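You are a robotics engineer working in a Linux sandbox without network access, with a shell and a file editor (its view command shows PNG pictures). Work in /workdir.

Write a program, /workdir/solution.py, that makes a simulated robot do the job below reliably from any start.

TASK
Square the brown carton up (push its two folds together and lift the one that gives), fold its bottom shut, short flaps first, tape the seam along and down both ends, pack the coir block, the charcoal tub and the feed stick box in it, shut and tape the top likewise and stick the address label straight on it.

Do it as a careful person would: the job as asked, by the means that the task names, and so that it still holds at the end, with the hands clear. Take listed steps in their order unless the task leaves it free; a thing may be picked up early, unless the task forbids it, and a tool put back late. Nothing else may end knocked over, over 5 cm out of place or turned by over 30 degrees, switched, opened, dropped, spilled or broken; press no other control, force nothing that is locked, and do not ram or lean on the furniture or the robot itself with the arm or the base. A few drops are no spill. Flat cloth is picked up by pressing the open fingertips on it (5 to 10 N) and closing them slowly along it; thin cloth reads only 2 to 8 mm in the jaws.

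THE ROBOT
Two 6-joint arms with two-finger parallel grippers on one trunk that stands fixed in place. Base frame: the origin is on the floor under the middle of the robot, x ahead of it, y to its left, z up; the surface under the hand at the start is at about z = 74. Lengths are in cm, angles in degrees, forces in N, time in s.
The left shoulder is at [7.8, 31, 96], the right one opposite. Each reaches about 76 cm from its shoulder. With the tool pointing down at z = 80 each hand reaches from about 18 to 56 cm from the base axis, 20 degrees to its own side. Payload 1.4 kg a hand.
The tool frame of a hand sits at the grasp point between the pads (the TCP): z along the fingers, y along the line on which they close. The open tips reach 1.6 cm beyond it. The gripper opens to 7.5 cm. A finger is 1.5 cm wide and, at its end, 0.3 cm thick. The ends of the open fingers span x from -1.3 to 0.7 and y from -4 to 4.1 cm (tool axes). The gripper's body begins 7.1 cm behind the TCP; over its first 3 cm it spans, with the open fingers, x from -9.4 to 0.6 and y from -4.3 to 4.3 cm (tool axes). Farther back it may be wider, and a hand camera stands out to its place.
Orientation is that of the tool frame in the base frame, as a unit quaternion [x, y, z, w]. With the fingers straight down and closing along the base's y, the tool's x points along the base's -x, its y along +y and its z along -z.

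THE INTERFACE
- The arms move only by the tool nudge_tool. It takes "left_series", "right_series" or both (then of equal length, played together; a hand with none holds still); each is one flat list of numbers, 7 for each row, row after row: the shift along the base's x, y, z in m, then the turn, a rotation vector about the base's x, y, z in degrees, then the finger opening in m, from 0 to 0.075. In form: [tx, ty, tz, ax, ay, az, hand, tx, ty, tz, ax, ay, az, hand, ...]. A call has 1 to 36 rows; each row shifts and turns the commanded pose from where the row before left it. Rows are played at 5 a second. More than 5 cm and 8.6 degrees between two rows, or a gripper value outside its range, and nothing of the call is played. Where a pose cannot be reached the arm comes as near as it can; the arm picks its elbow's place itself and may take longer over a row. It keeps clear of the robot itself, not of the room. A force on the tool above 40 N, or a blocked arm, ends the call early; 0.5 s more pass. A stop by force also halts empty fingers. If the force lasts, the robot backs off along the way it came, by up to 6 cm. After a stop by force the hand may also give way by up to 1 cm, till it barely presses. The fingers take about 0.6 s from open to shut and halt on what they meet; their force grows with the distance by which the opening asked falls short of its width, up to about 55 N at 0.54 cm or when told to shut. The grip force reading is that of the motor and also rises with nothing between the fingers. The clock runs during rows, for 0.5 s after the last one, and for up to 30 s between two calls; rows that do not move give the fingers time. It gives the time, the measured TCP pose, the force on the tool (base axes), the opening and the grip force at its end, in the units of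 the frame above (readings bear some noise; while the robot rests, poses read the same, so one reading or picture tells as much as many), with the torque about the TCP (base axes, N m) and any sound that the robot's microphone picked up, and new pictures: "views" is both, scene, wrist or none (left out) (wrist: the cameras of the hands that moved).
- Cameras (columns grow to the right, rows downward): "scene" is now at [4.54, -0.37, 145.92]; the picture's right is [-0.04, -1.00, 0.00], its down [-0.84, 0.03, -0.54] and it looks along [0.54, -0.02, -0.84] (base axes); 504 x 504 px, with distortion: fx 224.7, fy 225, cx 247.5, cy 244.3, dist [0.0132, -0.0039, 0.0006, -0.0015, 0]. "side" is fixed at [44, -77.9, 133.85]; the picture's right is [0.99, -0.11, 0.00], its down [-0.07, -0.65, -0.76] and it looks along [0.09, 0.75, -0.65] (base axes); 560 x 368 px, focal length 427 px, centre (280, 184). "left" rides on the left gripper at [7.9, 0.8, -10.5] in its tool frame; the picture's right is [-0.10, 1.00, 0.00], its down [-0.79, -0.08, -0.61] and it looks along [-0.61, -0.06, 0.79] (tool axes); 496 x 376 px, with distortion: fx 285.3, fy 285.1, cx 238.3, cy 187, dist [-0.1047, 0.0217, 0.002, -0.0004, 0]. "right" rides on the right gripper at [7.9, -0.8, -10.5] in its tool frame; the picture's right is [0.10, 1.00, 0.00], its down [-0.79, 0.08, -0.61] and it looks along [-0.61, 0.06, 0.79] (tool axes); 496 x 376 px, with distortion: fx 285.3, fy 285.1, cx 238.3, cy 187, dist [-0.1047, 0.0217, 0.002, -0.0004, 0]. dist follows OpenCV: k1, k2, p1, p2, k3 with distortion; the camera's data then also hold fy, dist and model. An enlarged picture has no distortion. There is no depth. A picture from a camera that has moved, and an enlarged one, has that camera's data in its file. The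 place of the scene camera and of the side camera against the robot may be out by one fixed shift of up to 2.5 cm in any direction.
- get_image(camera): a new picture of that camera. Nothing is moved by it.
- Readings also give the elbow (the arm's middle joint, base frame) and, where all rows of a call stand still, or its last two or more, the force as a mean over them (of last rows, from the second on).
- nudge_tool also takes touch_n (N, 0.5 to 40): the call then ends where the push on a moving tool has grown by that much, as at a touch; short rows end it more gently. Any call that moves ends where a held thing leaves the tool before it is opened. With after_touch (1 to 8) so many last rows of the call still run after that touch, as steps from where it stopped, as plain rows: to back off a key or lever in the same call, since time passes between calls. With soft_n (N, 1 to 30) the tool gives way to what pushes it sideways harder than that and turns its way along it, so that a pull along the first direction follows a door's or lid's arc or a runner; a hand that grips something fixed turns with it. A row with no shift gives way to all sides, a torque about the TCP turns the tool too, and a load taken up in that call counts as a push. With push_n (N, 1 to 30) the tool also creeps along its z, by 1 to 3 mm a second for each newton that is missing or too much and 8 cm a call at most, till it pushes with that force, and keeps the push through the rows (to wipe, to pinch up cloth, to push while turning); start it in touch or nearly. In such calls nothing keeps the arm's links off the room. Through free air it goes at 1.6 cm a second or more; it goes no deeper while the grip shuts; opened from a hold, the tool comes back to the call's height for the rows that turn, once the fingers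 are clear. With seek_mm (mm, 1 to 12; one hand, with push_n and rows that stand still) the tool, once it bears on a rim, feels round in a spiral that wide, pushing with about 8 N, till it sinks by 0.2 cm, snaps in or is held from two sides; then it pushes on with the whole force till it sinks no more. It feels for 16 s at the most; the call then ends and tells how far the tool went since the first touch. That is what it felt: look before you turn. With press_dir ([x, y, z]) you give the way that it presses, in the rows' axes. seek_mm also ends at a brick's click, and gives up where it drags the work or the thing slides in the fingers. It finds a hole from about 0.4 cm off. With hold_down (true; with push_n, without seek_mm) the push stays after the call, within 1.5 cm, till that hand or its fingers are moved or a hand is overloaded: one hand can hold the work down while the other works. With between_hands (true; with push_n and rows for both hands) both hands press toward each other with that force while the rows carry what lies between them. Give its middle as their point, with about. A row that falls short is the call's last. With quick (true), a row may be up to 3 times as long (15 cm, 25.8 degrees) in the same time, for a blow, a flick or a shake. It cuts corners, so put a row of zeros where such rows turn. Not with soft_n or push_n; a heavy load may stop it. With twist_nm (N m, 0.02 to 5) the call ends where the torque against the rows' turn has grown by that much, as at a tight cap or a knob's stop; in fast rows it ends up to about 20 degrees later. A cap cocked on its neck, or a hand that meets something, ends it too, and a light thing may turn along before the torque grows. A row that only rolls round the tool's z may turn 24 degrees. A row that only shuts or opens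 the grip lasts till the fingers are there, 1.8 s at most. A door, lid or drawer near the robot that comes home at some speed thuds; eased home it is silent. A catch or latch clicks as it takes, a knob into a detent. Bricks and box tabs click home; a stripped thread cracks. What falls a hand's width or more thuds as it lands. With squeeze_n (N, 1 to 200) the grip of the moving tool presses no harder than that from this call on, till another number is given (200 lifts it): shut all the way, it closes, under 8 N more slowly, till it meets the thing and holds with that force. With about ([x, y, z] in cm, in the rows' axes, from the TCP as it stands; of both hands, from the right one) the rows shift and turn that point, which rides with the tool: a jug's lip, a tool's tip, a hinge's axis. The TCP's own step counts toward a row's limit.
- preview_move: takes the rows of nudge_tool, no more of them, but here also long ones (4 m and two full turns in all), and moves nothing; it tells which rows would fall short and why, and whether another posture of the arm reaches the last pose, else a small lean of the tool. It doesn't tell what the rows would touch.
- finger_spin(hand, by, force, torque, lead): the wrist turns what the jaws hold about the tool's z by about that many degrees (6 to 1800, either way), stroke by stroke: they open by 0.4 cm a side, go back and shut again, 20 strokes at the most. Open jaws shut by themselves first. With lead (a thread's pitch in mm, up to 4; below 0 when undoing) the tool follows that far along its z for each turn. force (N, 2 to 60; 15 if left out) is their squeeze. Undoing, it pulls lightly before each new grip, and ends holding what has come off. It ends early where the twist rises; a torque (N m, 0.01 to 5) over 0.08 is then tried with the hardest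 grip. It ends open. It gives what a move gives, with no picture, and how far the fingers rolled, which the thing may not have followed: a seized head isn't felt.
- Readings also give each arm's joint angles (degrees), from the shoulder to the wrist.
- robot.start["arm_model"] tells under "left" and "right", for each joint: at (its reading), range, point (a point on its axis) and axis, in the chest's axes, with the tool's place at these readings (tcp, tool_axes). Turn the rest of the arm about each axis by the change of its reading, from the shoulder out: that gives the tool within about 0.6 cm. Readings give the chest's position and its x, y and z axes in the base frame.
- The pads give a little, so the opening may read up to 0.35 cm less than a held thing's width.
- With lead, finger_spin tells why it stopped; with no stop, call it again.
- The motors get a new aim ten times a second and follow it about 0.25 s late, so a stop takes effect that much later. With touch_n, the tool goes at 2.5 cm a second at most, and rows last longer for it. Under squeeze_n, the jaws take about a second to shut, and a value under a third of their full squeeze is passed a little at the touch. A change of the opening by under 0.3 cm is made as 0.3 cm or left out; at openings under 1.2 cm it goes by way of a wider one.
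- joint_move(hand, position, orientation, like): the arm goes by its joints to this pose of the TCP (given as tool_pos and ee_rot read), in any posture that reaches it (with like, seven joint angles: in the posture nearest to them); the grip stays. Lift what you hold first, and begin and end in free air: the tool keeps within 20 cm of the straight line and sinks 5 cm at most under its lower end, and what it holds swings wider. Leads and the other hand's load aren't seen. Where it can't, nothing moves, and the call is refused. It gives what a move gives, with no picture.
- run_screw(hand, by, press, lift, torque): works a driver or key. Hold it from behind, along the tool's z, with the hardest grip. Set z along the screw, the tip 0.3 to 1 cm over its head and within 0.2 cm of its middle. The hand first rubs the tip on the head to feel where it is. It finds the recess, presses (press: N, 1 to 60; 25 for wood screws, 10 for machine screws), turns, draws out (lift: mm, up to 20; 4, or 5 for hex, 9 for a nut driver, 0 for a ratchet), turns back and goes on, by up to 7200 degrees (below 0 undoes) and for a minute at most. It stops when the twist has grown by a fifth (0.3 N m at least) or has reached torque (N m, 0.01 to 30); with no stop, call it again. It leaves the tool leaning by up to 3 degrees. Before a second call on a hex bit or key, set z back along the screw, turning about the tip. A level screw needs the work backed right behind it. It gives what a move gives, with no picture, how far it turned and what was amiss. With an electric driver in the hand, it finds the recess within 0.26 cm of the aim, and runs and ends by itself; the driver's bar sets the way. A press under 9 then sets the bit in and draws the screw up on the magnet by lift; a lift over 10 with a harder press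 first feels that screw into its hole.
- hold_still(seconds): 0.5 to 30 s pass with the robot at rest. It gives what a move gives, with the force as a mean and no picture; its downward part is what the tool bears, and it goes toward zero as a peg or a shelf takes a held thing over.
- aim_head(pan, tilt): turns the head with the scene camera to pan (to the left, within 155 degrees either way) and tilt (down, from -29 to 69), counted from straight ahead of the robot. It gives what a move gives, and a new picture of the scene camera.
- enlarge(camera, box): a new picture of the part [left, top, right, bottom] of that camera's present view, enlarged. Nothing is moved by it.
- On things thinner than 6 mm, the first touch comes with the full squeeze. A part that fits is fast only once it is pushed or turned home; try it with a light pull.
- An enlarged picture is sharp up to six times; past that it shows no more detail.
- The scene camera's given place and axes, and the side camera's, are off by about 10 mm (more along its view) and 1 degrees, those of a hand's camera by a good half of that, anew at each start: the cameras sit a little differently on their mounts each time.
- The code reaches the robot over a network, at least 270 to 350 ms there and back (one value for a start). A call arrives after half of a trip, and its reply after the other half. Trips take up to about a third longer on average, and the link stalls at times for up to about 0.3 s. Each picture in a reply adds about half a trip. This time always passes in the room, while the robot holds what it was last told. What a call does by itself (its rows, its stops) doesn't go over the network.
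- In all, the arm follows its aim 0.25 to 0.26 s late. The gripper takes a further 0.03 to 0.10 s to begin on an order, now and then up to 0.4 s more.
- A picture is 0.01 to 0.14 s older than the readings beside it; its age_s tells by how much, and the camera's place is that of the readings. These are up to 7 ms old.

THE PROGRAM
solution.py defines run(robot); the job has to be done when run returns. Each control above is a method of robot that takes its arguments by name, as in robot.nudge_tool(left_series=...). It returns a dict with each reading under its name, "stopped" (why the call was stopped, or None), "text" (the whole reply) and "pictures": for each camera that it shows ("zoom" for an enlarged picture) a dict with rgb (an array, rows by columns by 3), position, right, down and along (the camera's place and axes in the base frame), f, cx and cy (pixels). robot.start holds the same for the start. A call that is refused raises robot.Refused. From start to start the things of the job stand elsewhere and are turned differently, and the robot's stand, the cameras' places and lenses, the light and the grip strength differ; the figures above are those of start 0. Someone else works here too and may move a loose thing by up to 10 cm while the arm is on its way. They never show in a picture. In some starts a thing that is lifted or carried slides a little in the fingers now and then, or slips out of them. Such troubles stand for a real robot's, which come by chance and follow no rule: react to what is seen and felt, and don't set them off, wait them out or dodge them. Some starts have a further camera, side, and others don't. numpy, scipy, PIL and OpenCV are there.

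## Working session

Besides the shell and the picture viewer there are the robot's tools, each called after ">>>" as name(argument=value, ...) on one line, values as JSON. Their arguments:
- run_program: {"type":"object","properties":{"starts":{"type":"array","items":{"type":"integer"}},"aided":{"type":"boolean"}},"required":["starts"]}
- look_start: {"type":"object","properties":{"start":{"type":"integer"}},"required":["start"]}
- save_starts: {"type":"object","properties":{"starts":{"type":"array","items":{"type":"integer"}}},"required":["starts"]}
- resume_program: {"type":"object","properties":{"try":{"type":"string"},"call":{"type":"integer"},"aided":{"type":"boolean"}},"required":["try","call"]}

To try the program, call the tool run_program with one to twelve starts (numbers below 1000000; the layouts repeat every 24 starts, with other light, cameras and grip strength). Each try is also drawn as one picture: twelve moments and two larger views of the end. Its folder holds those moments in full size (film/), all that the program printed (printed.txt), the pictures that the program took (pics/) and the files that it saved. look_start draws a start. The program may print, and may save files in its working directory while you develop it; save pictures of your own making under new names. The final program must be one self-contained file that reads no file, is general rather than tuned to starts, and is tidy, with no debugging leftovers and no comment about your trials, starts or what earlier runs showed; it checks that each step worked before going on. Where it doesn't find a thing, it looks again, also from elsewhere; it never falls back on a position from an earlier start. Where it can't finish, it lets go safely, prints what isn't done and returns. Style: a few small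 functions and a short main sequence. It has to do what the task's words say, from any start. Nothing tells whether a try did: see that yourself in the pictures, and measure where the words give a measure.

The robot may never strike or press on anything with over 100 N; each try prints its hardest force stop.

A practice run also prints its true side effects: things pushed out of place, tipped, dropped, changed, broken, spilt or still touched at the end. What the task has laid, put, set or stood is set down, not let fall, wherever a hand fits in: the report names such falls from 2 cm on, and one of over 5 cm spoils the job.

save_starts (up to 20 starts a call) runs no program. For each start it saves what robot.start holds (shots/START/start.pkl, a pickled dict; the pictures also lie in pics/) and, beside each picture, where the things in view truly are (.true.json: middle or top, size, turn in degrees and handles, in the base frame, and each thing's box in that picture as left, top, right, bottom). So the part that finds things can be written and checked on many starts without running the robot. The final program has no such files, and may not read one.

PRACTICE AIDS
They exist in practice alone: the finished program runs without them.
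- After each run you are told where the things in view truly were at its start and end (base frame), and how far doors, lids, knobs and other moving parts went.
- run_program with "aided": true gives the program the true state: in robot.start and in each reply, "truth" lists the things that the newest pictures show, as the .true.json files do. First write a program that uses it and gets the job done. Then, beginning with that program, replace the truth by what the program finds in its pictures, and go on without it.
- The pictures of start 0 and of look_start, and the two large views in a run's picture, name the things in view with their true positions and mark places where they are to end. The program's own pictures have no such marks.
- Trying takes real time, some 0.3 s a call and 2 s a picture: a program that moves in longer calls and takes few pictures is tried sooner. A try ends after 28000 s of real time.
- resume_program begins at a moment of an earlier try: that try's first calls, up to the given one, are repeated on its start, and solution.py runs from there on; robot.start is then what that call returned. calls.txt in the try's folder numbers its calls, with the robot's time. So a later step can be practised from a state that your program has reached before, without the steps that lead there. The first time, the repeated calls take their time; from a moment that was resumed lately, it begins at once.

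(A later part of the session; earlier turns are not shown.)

```bash
cd /workdir; ls; wc -l src/*.py
```

```text
b.py
m
old
pics
runs
shots
solution.py
src
start0
tmp
   210 src/a_geo.py
   118 src/b_view.py
   120 src/b_wshape.py
   139 src/c_rig.py
   122 src/d_cal.py
   118 src/dev1.py
   171 src/e_plan.py
    67 src/f_carton.py
    40 src/g_a_things.py
    76 src/g_job.py
   156 src/g_look.py
   138 src/g_see.py
   176 src/h_square.py
    37 src/harness.py
   142 src/i_turn.py
   128 src/j_flaps.py
   260 src/k_tape.py
   169 src/l_pack.py
    95 src/m_label.py
    82 src/y_main.py
  2564 total
```

```bash
cd /workdir; cat src/k_tape.py
```

```text
# ---------------------------------------------------------------- the tape gun

GUN_WEIGHT, GUN_MIDDLE = 4.5, vec(2.5, 0, 2.7)
GUN_BALLS = np.array([(*(ROLL + 2.9 * heading(a)), 2.9) for a in range(0, 360, 45)]
                     + [(x, -1.7, 3, 1.6) for x in (-14, -11.5, -9, -6.5, -4)]
                     + [(14.2, -5.1, z, 1.25) for z in (1.2, 3, 4.6)] + [(12.5, -3, z, 0.8) for z in (0.8, 3, 5)])


def gun_grip(tilt, along, side, lean=0):
    """The tool pose on the gun's handle; side is 1 with the hand's camera towards the roll, else -1."""
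    return Pose((along, -1.7, 2.6), rot(X, lean) @ tool_axes(vec(sin(tilt), 0, -cos(tilt)), X * side))


TAPING_GRIP = gun_grip(10, -4.8, 1)


def grip_rooms(job, gun, grip):
    """The margins of the open right hand beside the gun's roll, on the lying gun and above it."""
    boxes = job.space.boxes([GUN])
    yield Boxes(KINDS[GUN].boxes[:4]).gaps(carried(grip, hand_balls(5))).min() - 1
    yield job.space.room("right", gun @ grip, boxes, 5) + 1
    yield job.space.room("right", gun @ grip + Z * 8, boxes, 5)


def take_gun(job, grip):
    pick_up(job, "right", GUN, job.places[GUN], grip, GUN_BALLS, 2.2, 5, 200)


def leave_gun(job, place):
    rig, pose = job.rig, place @ job.held["right"][1]
    job.space.travel("right", pose + Z * 4, speed=3)
    rig.feel("right", [pose + Z * 0.2], 0.7, 14)
    rig.set_grip("right", 5)
    job.release("right")
    job.put(GUN, place)
    rig.move({"right": pose + Z * 8}, speed=2)
    job.park("right")
    locate(job, GUN, radius=20)


def move_gun(job, places):
    """Carries the gun to the first of these places that can be reached."""
    locate(job, GUN)
    grips = [grip for grip in product(range(-10, 51, 10), (-5, -6.5, -8), (-1, 1), (0, -15, 15, -30))
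             if min(grip_rooms(job, job.places[GUN], gun_grip(*grip))) > 0.2]
    rooms = lambda o: chain(grip_rooms(job, places[o[0]], gun_grip(*o[1:4])), grip_rooms(job, job.places[GUN], gun_grip(*o[1:])))
    place, *grip = job.space.best([(place, *grip) for place in range(len(places)) for grip in grips], rooms, "move the tape gun",
                                  lambda o: o[0] / 50 + abs(o[1] - 10) / 200 - (o[2] + 5) / 6 + abs(o[4]) / 15, enough=1.5)
    take_gun(job, gun_grip(*grip))
    job.hold("right", GUN, gun_grip(*grip[:3]), GUN_BALLS)
    leave_gun(job, places[place])


def lay_gun_ready(job):
    """Lays the gun aside, turned so that the hand can take it the way round that taping needs."""
    if GUN in job.turned and min(grip_rooms(job, job.places[GUN], TAPING_GRIP)) > 0.5:
        return
    roll, things = job.homes[GUN] @ ROLL, job.space.boxes([GUN, "table"])
    gap = lambda place: things.gaps(carried(place, GUN_BALLS)).min()
    places = [placed(vec(x, y, roll[2]), rot(Z, yaw), ROLL) for x, y, yaw in product(
        np.arange(job.edge + 8, roll[0] + 1, 2), range(-62, -47, 2), (35, 42, 50, 60))]
    places = [place for place in places if gap(place) > 1.5 and min(grip_rooms(job, place, TAPING_GRIP)) > 1.2]
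    move_gun(job, sorted(places, key=lambda place: norm(place @ ROLL - (41, -59, 77)) - min(gap(place), 8))[:40])
    job.turned.add(GUN)


def put_gun_back(job):
    for attempt in range(4):
        off, turn = job.places[GUN].gap(job.homes[GUN])
        if off < 2.5 and turn < 12:
            return
        try:
            move_gun(job, [job.homes[GUN] + shift for shift in (0 * X, -1.5 * X, Y - X)])
        except NoWay:
            lay_gun_ready(job)
    raise Failed("the tape gun is not back in its place")


# ---------------------------------------------------------------- taping

def seam_frame(carton, end):
    """The middle of the shut end's outer face, with y along the seam to the left and z up."""
    middle = carton.middle() + carton.pose.axes[:, 0] * end * (HEIGHT / 2 + CARD)
    return level(*middle[:2], carton.stance()[2], middle[2])


def gun_pose(seam, along, height, lean):
    """The tool pose that puts the roller there, the handle leaning ahead of it."""
    down, ahead = seam.axes @ vec(0, -sin(lean), -cos(lean)), seam.axes @ vec(0, cos(lean), -sin(lean))
    return placed(seam @ vec(0, along, height), np.column_stack([down, -ahead, cross(ahead, down)]), ROLLER) @ TAPING_GRIP


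class Strip:
    """A strip of tape being laid; `aim` is the seam as the hand has to follow it to keep the roller on it."""

    def __init__(self, job, seam):
        self.job, self.rig, self.seam, self.aim = job, job.rig, seam, seam

    def poses(self, points):
        """What to aim at for each point (along, height, lean, push along, push up) of the roller's way."""
        held, press = TAPING_GRIP.inverse(), self.job.press
        return [press("right", press("right", gun_pose(self.aim, *point[:3]), Z * GUN_WEIGHT, held @ GUN_MIDDLE),
                      self.aim.axes @ vec(0, *point[3:]), held @ ROLLER) for point in points]

    def roll(self, *points, speed=0.8):
        """Leads the roller through these points and gives what was heard."""
        self.rig.move({"right": self.poses(points)}, speed=speed, rest=2)
        return self.rig.state["text"]

    def roller(self):
        return self.aim.inverse() @ (self.rig.pose("right") @ (TAPING_GRIP.inverse() @ ROLLER))

    def centre(self):
        """Steers to the seam by the edge between the roller's black end and its tape, if the head can see that."""
        middle = vec(0, self.roller()[1], max(self.roller()[2], 1.2))
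        view = self.rig.zoom(around_point(self.seam @ middle, 7))
        facing = unit((self.seam.inverse() @ view.camera.pos - middle) * (0, 1, 1))
        across = np.arange(-7, 1.5, 0.05)
        lines = np.array([middle + 1.2 * rot(X, turn) @ facing + across[:, None] * X for turn in range(-30, 31, 15)])
        tint = tints(cv2.GaussianBlur(view.rgb, (0, 0), 1))
        red, bright = (sample(tint[..., k], view.pixels(self.seam @ lines)).mean(0) for k in (0, 2))
        edge = max(range(36, len(across) - 8), key=lambda k: (red + bright)[k + 4] - (red + bright)[k - 4])
        if red[edge + 7] - red[edge - 7] > 0.2 and min(bright[edge - 34], bright[edge + 7]) - bright[edge - 7] > 0.4:
            self.aim -= self.seam.axes[:, 0] * np.clip(across[edge] + 2.6, -2, 2)

    def up_first_wall(self):
        """Rolls up the first wall till the roller is felt to slip over the edge."""
        self.roll((-15, 2.5, -25, 0, 0), speed=2)
        self.centre()
        self.roll((-15, -4.8, -25, 0, 0), speed=2)
        start = self.roll((-14, -4.8, -25, 0, 0), (-12.5, -4.8, -25, 5, 0), speed=0.5)
        if " rip" not in start + self.roll((self.roller()[1], -3.2, -25, 4.2, 0)):
            raise Failed("the tape did not stick on the first wall")
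        wall, sounds = self.roller()[1], ""
        for height in np.arange(-2.5, 4, 0.7):
            sounds += self.roll((wall, height, -25, 4.2, 0))
            if self.roller()[1] > wall + 1:
                self.aim += self.seam.axes @ vec(0.5, 0, height - 0.5)
                return sounds + self.roll((wall + 1, 1.2, -25, 1, -7))
        raise Failed("the tape gun did not get over the first edge")

    def along_top(self, *points):
        sounds = ""
        for along, lean, push in points:
            self.centre()
            sounds += self.roll((along, 1.2, lean, 1, -push))
        return sounds

    def down_last_wall(self):
        """Rolls on till the roller is felt to drop off the edge, then down the last wall."""
        top, sounds = self.roller()[2], ""
        for along in np.arange(9.2, 16, 0.7):
            sounds += self.roll((along, 1.2, 45, 1, -6))
            if self.roller()[2] < top - 0.8:
                self.wall = along + 0.8
                sounds += self.roll((self.wall, -1.7, 53, -1, 0), (self.wall, -2, 53, -4.5, 0))
                return sounds + self.roll((self.wall, -3.7, 53, -4.5, 0))
        raise Failed("the tape gun did not get over the last edge")

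    def cut(self):
        """Ends the strip half way down the wall, tilts the gun till its blade meets the wall, and draws it off."""
        self.roll((self.wall, -5.3, 53, -4.5, 0))
        for lean in (35, 25, 15):
            if "snap" in self.roll((self.wall, -5.3, lean, -4.5, 0)):
                break
        self.roll((self.wall + 2.5, -5.3, lean, 0, 0))


def bear_down(job, pose, asked, force):
    """The left fingertips press down at about this pose, and harder until they feel the force."""
    for attempt in range(6):
        job.rig.move({"left": job.press("left", pose, -Z * asked)}, speed=0.6, rest=3)
        missing = force - job.rig.force("left")[2]
        if missing < 3:
            return
        asked += min(0.9 * missing, 12)
    raise Failed("the left hand found no hold on the carton")


def hold_flaps(job, seam, end):
    """The open left hand presses both long flaps shut ahead of the gun."""
    space, shut = job.space, job.around(job.carton.changed(flaps={(wall, end): 90 for wall in LONG}))
    gun = space.balls("right", gun_pose(seam, 0, 1.2, 0))

    turns = tips_first(rot(X, -lean) @ tool_axes(-Z, Y * side) for lean in range(10, 70, 5) for side in (1, -1))
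    pose = lambda axes, height: touching(seam @ vec(0, 8.5, height), seam.axes @ axes, Z, OPEN)

    def rooms(axes):
        yield space.room("left", pose(axes, 0), shut, OPEN, gun, (pose(axes, 0) @ TIP, 6))
        yield space.room("left", pose(axes, 6.5), space.boxes(), OPEN)
    choice = space.best(turns, rooms, "hold the flaps", lambda axes: 2.3 * abs(axes[1, 2] + sin(35)))
    space.travel("left", pose(choice, 6.5), width=OPEN)
    job.rig.move({"left": [job.press("left", pose(choice, height), -Z * 22 * max(0, 1 - height / 4.5))
                           for height in range(5, 0, -1)]}, speed=0.6)
    bear_down(job, pose(choice, 0), 22, 20)
    job.expect(job.carton.changed(flaps={(wall, end): 90 for wall in LONG}))
    return pose(choice, 0)


def hold_carton(job, strip):
    """The left fingertips press on the far flap, clear of the gun's way over the last edge."""
    space, boxes, seam = job.space, job.space.boxes(), strip.seam
    way = [(0, 1.2, 0, 1, -10), (4, 1.2, 20, 1, -10), (8.5, 1.2, 45, 1, -6), (12.5, 1.2, 46, 1, -6),
           (13.3, -1.5, 54, -1, 0), (13.3, -5.5, 54, -4.5, 0)]
    gun = np.vstack([space.balls("right", gun_pose(seam, *point[:3])) for point in way])
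    turns = [axes for axes in tips_first(tool_turns(72, 12)) if axes[:, 2] @ seam.axes[:, 0] < 0.1]
    pose = lambda o: touching(seam @ vec(5.6, o[1], 0), o[0], Z)

    def rooms(o):
        yield space.room("left", pose(o), boxes, SHUT, gun, (pose(o) @ TIP, 6))
        yield 0 if job.rig.in_the_way(job.press("left", pose(o), -Z * 28), strip.poses(way)) else 9
    choice = space.best(product(turns, (2, 7)), rooms, "hold the carton", lambda o: 2 + 2 * o[0][2, 2], enough=1.5)
    space.travel("left", pose(choice) + Z * 2.5, width=SHUT)
    bear_down(job, pose(choice), 16, 23)
    return pose(choice)


def lift_off(job, pose):
    job.rig.move({"left": [pose, pose + Z * 3]}, speed=1)


def tape_is_seen(job, seam):
    """Whether the tape's red shows all along the seam and down the left wall, which the head can see."""
    top = np.array([(0, along, 0) for along in np.arange(-10, 10.1, 1.25)])
    tail = np.array([(0, LENGTH / 2 + CARD, -depth) for depth in np.arange(1.5, 4.1, 0.5)])
    view = job.rig.zoom(around_point(seam.pos, 15))
    red = lambda points: sample(tints(cv2.GaussianBlur(view.rgb, (0, 0), 1.5))[..., 0], view.pixels(seam @ points))
    redder = lambda line: np.minimum(red(line - X), red(line + X)) - (red(line - 5 * X) + red(line + 5 * X)) / 2
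    return redder(top).min() > 0.04 and redder(tail).mean() > 0.022


def tape_seam(job, end):
    shift_to(job, job.place)
    locate(job, GUN)
    lay_gun_ready(job)
    take_gun(job, TAPING_GRIP)
    seam = seam_frame(job.carton, end)
    job.space.travel("right", gun_pose(seam, -16, -5, -22))
    confirm_carton(job)
    held = hold_flaps(job, seam, end)
    see_carton(job, shut=end)
    strip = Strip(job, seam_frame(job.carton, end))
    sounds = strip.up_first_wall() + strip.along_top((-8, -12, 10), (-4, 0, 10), (0, 0, 10))
    lift_off(job, held)
    held = hold_carton(job, strip)
    sounds += strip.along_top((4, 20, 10), (8.5, 45, 6)) + strip.down_last_wall()
    strip.cut()
    lift_off(job, held)
    job.park("left")
    leave_gun(job, job.places[GUN])
    see_carton(job)
    if min(job.carton.flaps[wall, end] for wall in LONG) < 72:
        raise Failed("the tape does not hold the flaps")
    if "snap" in sounds or not tape_is_seen(job, seam_frame(job.carton, end)):
        raise Failed("the tape has a gap")
    job.taped.add(end)
    job.seen = job.carton.changed(flaps={(wall, end): 90 for wall in LONG + SHORT})
    job.expect(job.seen)
```

```bash
cd /workdir; cat src/c_rig.py src/e_plan.py src/f_carton.py src/g_job.py
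```

```text
# ---------------------------------------------------------------- the robot

def hand_camera(hand):
    s = SIDE[hand]
    along, down = vec(-0.61, -0.06 * s, 0.79), vec(-0.79, -0.08 * s, -0.61)
    return Pose((7.9, 0.8 * s, -10.5), tool_axes(along, cross(down, along)))


class Rig:
    """The robot, moved and read in true room coordinates."""

    def __init__(self, robot):
        self.robot, self.state = robot, robot.start
        self.arms = {hand: Arm(hand) for hand in SIDE}
        self.sent = {hand: self.read(hand) for hand in SIDE}
        self.grip = {hand: OPEN for hand in SIDE}
        self.head, self.whole = Pose(), None
        self.greys = {camera: [] for camera in ("scene", *SIDE)}

    def read(self, hand):
        return Pose(self.state[hand + "_tool_pos"], Rotation.from_quat(self.state[hand + "_ee_rot"]).as_matrix())

    def pose(self, hand):
        return self.arms[hand].true(self.read(hand))

    def aim(self, hand):
        return self.arms[hand].true(self.sent[hand])

    def force(self, hand):
        return np.array(self.state[hand + "_wrist_force"])

    def width(self, hand):
        return self.state[hand + "_gripper_width"]

    def _steps(self, ways, grip, speed):
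        """Cuts the hands' ways into rows of equal number, each a pose and an opening."""
        steps = {hand: [] for hand in ways}
        last = {hand: self.aim(hand) for hand in ways}
        for leg in zip(*ways.values()):
            gaps = [last[hand].gap(pose) for hand, pose in zip(ways, leg)]
            count = int(max(max(length / speed, angle / min(7.0, 4 * speed)) for length, angle in gaps) + 0.999) or 1
            for hand, pose in zip(ways, leg):
                opening = self.grip[hand] if grip is None else grip
                steps[hand] += [(last[hand].towards(pose, (k + 1) / count), opening) for k in range(count)]
                last[hand] = pose
        return steps

    def _rows(self, hand, steps):
        poses = [self.sent[hand]] + [self.arms[hand].reading(pose) for pose, _ in steps]
        return np.ravel([(*(new.pos - last.pos) / 100, *rotvec(new.axes @ last.axes.T), opening / 100)
                         for last, new, (_, opening) in zip(poses, poses[1:], steps)]).tolist()

    def move(self, ways, speed=3.0, grip=None, rest=0, **options):
        """Moves hands along {hand: pose or poses}, speed cm a row; with touch_n, tells whether they went all the way."""
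        ways = {hand: [way] if isinstance(way, Pose) else list(way) for hand, way in ways.items()}
        steps = self._steps(ways, grip, speed)
        steps = {hand: rows + rows[-1:] * rest for hand, rows in steps.items()}
        for first in range(0, len(next(iter(steps.values()))), 36):
            stopped = self._play({hand: rows[first:first + 36] for hand, rows in steps.items()}, options)
            if stopped and "touch_n" in options and "left the tool" not in stopped:
                return False
            if stopped:
                raise Failed("a move was " + stopped.split(";")[0])
        return True

    def _play(self, steps, options):
        self.state = self.robot.nudge_tool(**{hand + "_series": self._rows(hand, steps[hand]) for hand in steps}, **options)
        for hand, rows in steps.items():
            self.sent[hand], self.grip[hand] = self.arms[hand].reading(rows[-1][0]), rows[-1][1]
        for hand in SIDE:
            if self.state["stopped"] or hand + " hand out of reach" in self.state["text"]:
                self.sent[hand] = self.read(hand)
        return self.state["stopped"]

    def in_the_way(self, left, rights):
        """Asks the robot whether the left arm, in this pose, would keep the right hand from these poses."""
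        arm = self.arms["left"]
        there = [arm.pose_at(q) for q in np.linspace(arm.joints(self.aim("left"))[0], arm.joints(left)[0], 6)]
        ways = {"left": there + [left] * len(rights), "right": [self.aim("right")] * len(there) + rights}
        reply = self.robot.preview_move(**{hand + "_series": self._rows(hand, [(pose, self.grip[hand]) for pose in way])
                                           for hand, way in ways.items()})
        return "other arm" in reply["text"].partition("right hand")[2]

    def set_grip(self, hand, width, rest=1, **options):
        self._play({hand: [(self.aim(hand), width)] * (1 + rest)}, options)
        return self.width(hand)

    def feel(self, hand, way, speed, force):
        """Follows a way until it is stopped twice at the same place; tells whether it got to the end."""
        way, stops = list(way), []
        while not self.move({hand: way}, speed=speed, rest=1, touch_n=force):
            here = self.pose(hand)
            if any(here.gap(stop)[0] < 0.2 for stop in stops):
                return False
            stops.append(here)
            while len(way) > 1 and here.gap(way[1])[0] < way[0].gap(way[1])[0]:
                way.pop(0)
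        return True

    def touch(self, hand, direction, distance):
        if self.feel(hand, [self.aim(hand) + direction * distance], 0.3, 9):
            raise Failed("the %s hand felt nothing where it should have" % hand)
        return self.pose(hand)

    def wait(self, seconds):
        self.state = self.robot.hold_still(seconds=seconds)

    def _view(self, camera, reply, name):
        view = View(reply["pictures"][name])
        if camera in SIDE:
            reading = self.read(camera)
            view.q, view.nominal = joints_for(camera, reading)[0], reading.inverse() @ view.camera
        else:
            view.nominal = view.camera
        greys = self.greys[camera] = (self.greys[camera] + [grey_tint(view.rgb)])[:8]
        view.source, view.grey = camera, vec(*np.percentile(greys, 25, axis=0)[:2], np.median(greys, 0)[2])
        return self.locate(view)

    def locate(self, view):
        """Gives a view its camera's true pose."""
        known = view.source in SIDE
        view.camera = self.arms[view.source].camera(view.q, view.nominal) if known else self.head @ view.nominal
        return view

    def look(self, camera):
        return self._view(camera, self.robot.get_image(camera=camera), camera)

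    def face_table(self):
        self.whole = self._view("scene", self.robot.aim_head(pan=-15, tilt=58), "scene")

    def zoom(self, points):
        """An enlarged picture of the scene camera round these points."""
        whole = self.locate(self.whole)
        pixels = whole.pixels(points)
        low, high = pixels.min(0), pixels.max(0)
        half = whole.size * min(0.5, max(((high - low) / whole.size).max() / 2, 0.06))
        middle = np.clip((low + high) / 2, half, whole.size - half)
        box = [float(value) for value in (*(middle - half), *(middle + half))]
        return self._view("scene", self.robot.enlarge(camera="scene", box=box), "zoom")

# ---------------------------------------------------------------- keeping clear of things

FINGER = np.array([(x, y, z, r) for xs, y, z, r in (
    ((0.45, -0.15), 0.1, 1.38, 0.22), ((0.35, -0.9), 0.15, 0.5, 0.33), ((0.3, -0.9, -2.1), 0.25, -0.6, 0.4),
    ((0.15, -1.6, -3.3), 0.45, -2, 0.55), ((-0.1, -2.6, -5), 0.8, -3.5, 0.8),
    ((-0.4, -3, -5.5, -8.2), 1.2, -5.2, 1.15)) for x in xs])
PALM = np.array([(x, y, -7.25, 1.15) for x in (-0.2, -3.1, -6, -8.9) for y in (-2.9, 0, 2.9)]
                + [(-4.4, 0, -10.5, 3.1), (-4.4, 0, -13.5, 3.1), (1, 0, -11, 1.6), (4.5, 0, -11.5, 1.6),
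                   (8.2, -1.3, -11.8, 2), (8.2, 1.3, -11.8, 2)])
LINK_RADII = vec(3.3, 3.3, 3.3, 4.1, 4.1, 4.3, 4, 4, 4, 4, 5, 4, 4, 4)
STAND = [(Pose((-3, 0, 70)), vec(17, 45, 19.3)), (Pose((0, 0, 120)), vec(5, 5, 32))]


def carried(pose, balls):
    return np.column_stack([pose @ balls[:, :3], balls[:, 3]])


def hand_balls(width):
    finger = FINGER + (0, width / 2, 0, 0)
    return np.vstack([finger, finger * (1, -1, 1, 1), PALM])


def link_balls(arm, q):
    shoulder, elbow, joint, centre, _ = arm_links(arm.hand, q + arm.offsets)
    motor = unit(cross(centre - joint, heading(q[0] + 90)))
    points = [centre + 6 * motor, centre + 3.5 * motor, (centre + joint) / 2 + 4.5 * motor, centre, (centre + joint) / 2,
              *np.linspace(joint, elbow, 6), *np.linspace(elbow, shoulder, 6)[1:4]]
    return np.column_stack([arm.base @ points, LINK_RADII])


def ball_gap(these, those):
    apart = np.linalg.norm(these[:, None, :3] - those[None, :, :3], axis=2)
    return (apart - these[:, 3:] - those[:, 3]).min()


class Boxes:
    """Obstacles, each a pose and its half sizes."""

    def __init__(self, boxes):
        self.pos = np.array([pose.pos for pose, _ in boxes])[:, None]
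        self.axes = np.array([pose.axes for pose, _ in boxes])
        self.half = np.array([half for _, half in boxes])[:, None]

    def gaps(self, balls):
        out = abs((balls[:, :3] - self.pos) @ self.axes) - self.half
        return (np.linalg.norm(np.maximum(out, 0), axis=2) + np.minimum(out.max(2), 0)).min(0) - balls[:, 3]


def tool_turns(max_tilt=90, step=15, about=-Z):
    """Tool axes that point within max_tilt of a direction, with the camera on every side."""
    frame = tool_axes(about, X if abs(about[0]) < 0.9 else Z)
    return [frame @ rot(heading(side), tilt) @ rot(Z, roll)
            for tilt in np.arange(0, max_tilt + 1, step)
            for side in np.linspace(0, 360, max(1, round(360 * sin(tilt) / step)), endpoint=False)
            for roll in np.arange(0, 360, 1.5 * step)]


def stopovers(first, last):
    """Joint angles to try on the way from one posture to another: none, then the arm raised, then any nearby."""
    inside = lambda q: np.clip(q, JOINT_LOW + 10, JOINT_HIGH - 10)
    yield first
    for lift in (10, 20, 30, 42):
        for q in (first, last):
            yield inside(q + vec(0, -1, 0, 1, 0, 0) * min(lift, q[1] + 15))
    random = np.random.default_rng(0)
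    for attempt in range(500):
        spread = vec(12, 12, 12, 18, 18, 18) * min(0.4 + attempt / 50, 2.5)
        yield inside(first + (last - first) * random.uniform(-0.1, 1.1) + spread * random.normal(size=6) - (0, 12, 0, -8, 0, 0))


class Space:
    """Knows what stands in the room, rates hand poses by the room they leave and finds ways between them."""

    def __init__(self, rig):
        self.rig, self.stand = rig, Boxes(STAND)
        self.things = {"table": [(Pose((90, 0, TABLE - 20)), vec(80, 120, 20))]}
        self.loads = {hand: np.zeros((0, 4)) for hand in SIDE}

    def boxes(self, without=(), more=()):
        return Boxes([box for name, boxes in self.things.items() if name not in without for box in boxes] + list(more))

    def balls(self, hand, pose=None, width=None, q=None, load=True):
        pose = pose or self.rig.aim(hand)
        width = self.rig.width(hand) if width is None else width
        q = self.rig.arms[hand].joints(pose)[0] if q is None else q
        return np.vstack([carried(pose, np.vstack([hand_balls(width), self.loads[hand][:None if load else 0]])),
                          link_balls(self.rig.arms[hand], q)])

    def other(self, hand):
        return self.balls("left" if hand == "right" else "right")

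    def room(self, hand, pose, boxes, width=None, other=None, touch=None):
        """The least of the pose's margins, in cm; touch = (point, radius) marks the part that is meant to touch."""
        q, margin = self.rig.arms[hand].joints(pose)
        if margin < 0:
            return margin / 5
        balls = self.balls(hand, pose, width, q)
        gaps = boxes.gaps(balls)
        if touch is not None:
            gaps += 3 * np.clip(1.5 - np.linalg.norm(balls[:, :3] - touch[0], axis=1) / touch[1], 0, 1)
        apart = 9 if other is None else ball_gap(balls, other) - 1.5
        return min(margin / 5, gaps.min(), self.stand.gaps(balls[:-2]).min() - 1.5, apart)

    @staticmethod
    def best(options, rooms, what, cost=lambda option: 0, enough=2.0, least=0.2):
        """The option with the most room for its cost; rooms(option) yields its margins one by one."""
        chosen, top = None, -np.inf
        for option in sorted(options, key=cost):
            price, room = cost(option), enough
            if enough - price <= top:
                break
            for margin in rooms(option):
                room = min(room, margin)
                if room < least or room - price <= top:
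                    break
            else:
                chosen, top = option, room - price
        if chosen is None:
            raise NoWay("found no way to " + what)
        return chosen

    def way(self, hand, goal, width=None):
        """A free way by the joints from where the hand is to the goal."""
        arm, start, boxes, other = self.rig.arms[hand], self.rig.aim(hand), self.boxes(), self.other(hand)
        room = lambda pose: self.room(hand, pose, boxes, width, other)
        ends = [(pose, room(pose)) for pose in (start, goal)]

        def leg(a, b):
            poses = [arm.pose_at(q) for q in np.linspace(a, b, int(abs(b - a).max() / 4) + 2)[1:]]
            needed = lambda pose: min(1.8, *(at - 0.15 + 0.12 * norm(pose.pos - end.pos) for end, at in ends))
            return poses if all(room(pose) >= needed(pose) for pose in poses[::-1]) else None

        first, last = arm.joints(start)[0], arm.joints(goal)[0]
        trees = [[(first, [])], [(last, [])]]
        for middle in stopovers(first, last):
            links = []
            for tree in trees:
                q, path = min(tree, key=lambda node: norm(node[0] - middle))
                links.append(leg(q, middle))
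                if links[-1]:
                    tree.append((middle, path + links[-1]))
            if all(links):
                return trees[0][-1][1] + trees[1][-1][1][-2::-1] + [goal]
        raise Failed("found no free way for the %s hand" % hand)

    def travel(self, hand, goal, width=None, speed=4.5, rest=0):
        """Takes the hand to the goal; its opening changes on the way, where there is the most room."""
        before = self.rig.width(hand)
        way = self.way(hand, goal, before if width is None else max(before, width))
        legs = [(way, width, rest)]
        if width is not None and abs(width - before) > 0.5:
            boxes = self.boxes()
            rooms = [min(4, boxes.gaps(self.balls(hand, pose)).min()) for pose in [self.rig.aim(hand)] + way[:-1]]
            split = int(np.argmax(rooms))
            legs = [(way[:split], None, 0), (way[split:], width, rest)]
        for poses, grip, rows in legs:
            if poses:
                self.rig.move({hand: poses}, speed=speed, grip=grip, rest=rows)
        if self.rig.pose(hand).gap(goal)[0] > 3:
            raise Failed("the %s hand did not get where it was sent" % hand)

    def withdraw(self, hand):
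        """Takes a hand out of a tight place, upwards or back along its fingers, whichever is freer."""
        start, boxes, ways = self.rig.pose(hand), self.boxes(), []
        room = lambda pose: self.room(hand, pose, boxes)
        for direction in (Z, -start.axes[:, 2], unit(Z - start.axes[:, 2])):
            ways.append([start])
            while room(ways[-1][-1]) < 2 and len(ways[-1]) < 14 and self.rig.arms[hand].joints(ways[-1][-1])[1] > 3:
                ways[-1].append(ways[-1][-1] + direction * 1.5)
        self.rig.move({hand: max(ways, key=lambda way: sum(min(0.3, room(pose)) - 0.4 for pose in way) + room(way[-1]))}, speed=1.5)

# ---------------------------------------------------------------- the carton

LENGTH, WIDTH, HEIGHT, CARD = 22.0, 15.0, 10.2, 0.3
LONG, SHORT = ("front", "back"), ("left", "right")
BOTTOM, TOP = -1, 1
CUBE = np.array([(x, y, z) for x in (-1, 1) for y in (-1, 1) for z in (-1, 1)])


class Carton:
    """Its own x runs from bottom to top, y from the right wall to the left one, z from the front wall to the back."""

    def __init__(self, pose, angle=2.0, flaps=None):
        self.pose, self.angle = pose, angle
        self.flaps = dict(flaps or {(wall, end): 0.0 for wall in LONG + SHORT for end in (BOTTOM, TOP)})

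    def changed(self, pose=None, angle=None, flaps=()):
        return Carton(pose or self.pose, self.angle if angle is None else angle, {**self.flaps, **dict(flaps)})

    def wall(self, name):
        """The middle of a wall's inner face, with x to the top and z outwards."""
        slant = WIDTH / 2 * vec(0, -cos(self.angle), sin(self.angle))
        across = vec(0, sin(self.angle), cos(self.angle))
        middle, out = {"front": (0 * Z, -Z), "back": (2 * slant, Z), "left": (slant + Y * LENGTH / 2, across),
                       "right": (slant - Y * LENGTH / 2, -across)}[name]
        return self.pose @ Pose(middle + Z * CARD, np.column_stack([X, cross(out, X), out]))

    def flap(self, name, end, angle=None):
        """The middle of a flap's crease, with x along the flap to its free edge and z outwards."""
        angle = self.flaps[name, end] if angle is None else angle
        crease = HEIGHT / 2 - (0.4 if name in SHORT else 0)
        return self.wall(name) @ placed(vec(end * crease, 0, CARD / 2), rot(Z, 90 - 90 * end) @ rot(Y, angle), Z * CARD / 2)

    def panels(self):
        panels = {}
        for name, span, depth in [(name, LENGTH, 7.6) for name in LONG] + [(name, WIDTH, 7.6) for name in SHORT]:
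            height = HEIGHT / 2 - (0.4 if name in SHORT else 0)
            panels[name] = self.wall(name) @ Pose(Z * CARD / 2), vec(height, (span + CARD) / 2, CARD / 2)
            for end in (BOTTOM, TOP):
                panels[name, end] = (self.flap(name, end) @ Pose((depth / 2, 0, CARD / 2)),
                                     vec(depth / 2, span / 2 - 0.35, CARD / 2))
        return panels

    def boxes(self, without=()):
        return [box for name, box in self.panels().items() if name not in without]

    def balls(self):
        grid = np.array(list(product(np.linspace(-1, 1, 3), np.linspace(-1, 1, 7), [0])))
        return np.vstack([carried(pose, np.column_stack([grid * half, grid[:, 2] + 0.3])) for pose, half in self.boxes()])

    def corners(self):
        return np.vstack([pose @ (CUBE * half) for pose, half in self.boxes()])

    def middle(self):
        return (self.wall("front").pos + self.wall("back").pos) / 2

    def moved(self, x, y, yaw, tip, lift=0.0):
        """The carton with its middle over (x, y), tipped away from the robot by `tip` degrees and resting on the table."""
        turned = self.changed(Pose(axes=rot(Z, yaw) @ rot(Y, tip)))
        shift = vec(x, y, TABLE + lift) - vec(*turned.middle()[:2], turned.corners()[:, 2].min())
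        return turned.changed(turned.pose + shift)

    def stance(self):
        """Where its middle is, how it is turned and how far it is tipped."""
        yaw = bearing(self.pose.axes[:, 1]) - 90
        up = rot(Z, -yaw) @ self.pose.axes[:, 2]
        return vec(*self.middle()[:2], yaw, wrap(np.degrees(np.arctan2(up[0], up[2])) - 135) + 135)


# ---------------------------------------------------------------- the job's state

PARK = {"left": Pose((24, 42, 99), DOWN), "right": Pose((20, -57, 100), rot(Z, -45) @ DOWN)}


def other_hand(hand):
    return "left" if hand == "right" else "right"


def touching(point, axes, normal, width=SHUT):
    """The pose with these axes whose fingertips just touch the plane through a point."""
    pose = placed(point, axes, TIP)
    balls = carried(pose, hand_balls(width)[:2 * len(FINGER)])
    return pose - normal * ((balls[:, :3] - point) @ normal - balls[:, 3]).min()


def tips_first(turns, normal=Z):
    """Those tool axes with which the fingertips touch a plane first, not the fingers' sloping backs."""
    return [axes for axes in turns if (touching(0 * Z, axes, normal) @ TIP) @ normal < 0.5]


def drawn_back(pose, distance):
    return pose @ Pose(-Z * distance)


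class Job:
    """The robot and what it knows of the things."""

    def __init__(self, robot):
        self.rig = Rig(robot)
        self.space = Space(self.rig)
        self.places, self.held, self.turned, self.edge = {}, {}, set(), 19.0
        self.carton, self.seen, self.taped = None, None, set()

    def expect(self, carton):
        self.carton = carton
        self.space.things["carton"] = carton.boxes()

    def put(self, name, pose):
        self.places[name] = pose
        self.space.things[name] = [(pose @ box, half) for box, half in KINDS[name].boxes]

    def hold(self, hand, name, grip, balls):
        """Notes that a hand has taken a thing; grip is the tool's pose in the thing's frame."""
        self.space.things.pop(name, None)
        self.held[hand] = name, grip
        self.space.loads[hand] = carried(grip.inverse(), balls)

    def release(self, hand):
        self.held.pop(hand, None)
        self.space.loads[hand] = np.zeros((0, 4))

    def around(self, carton, without=(), more=()):
        """The obstacles, with the carton as given."""
        return self.space.boxes(["carton"], carton.boxes(without) + list(more))

    def park(self, *hands):
        for hand in hands or SIDE:
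            if self.rig.read(hand).gap(PARK[hand])[0] > 4:
                self.space.travel(hand, self.rig.arms[hand].true(PARK[hand]))

    def pinch(self, hand):
        if not 0.12 < self.rig.set_grip(hand, SHUT) < 0.6:
            raise Failed("the %s hand did not get hold of the flap" % hand)

    def press(self, hand, pose, force, at=TIP):
        return self.rig.arms[hand].pressing(pose, force, at)

    def hidden(self, view, point, carton=True):
        """Marks where the arms or the carton may stand between the camera and a point."""
        nearer = lambda at: norm(at - view.camera.pos) < norm(point - view.camera.pos) + 1
        balls = np.vstack([self.space.balls(hand, self.rig.pose(hand), load=False) for hand in SIDE])
        boxes = self.space.things.get("carton", []) if carton else []
        return covered(view, [ball for ball in balls if nearer(ball[:3])], [box for box in boxes if nearer(box[0].pos)])
```

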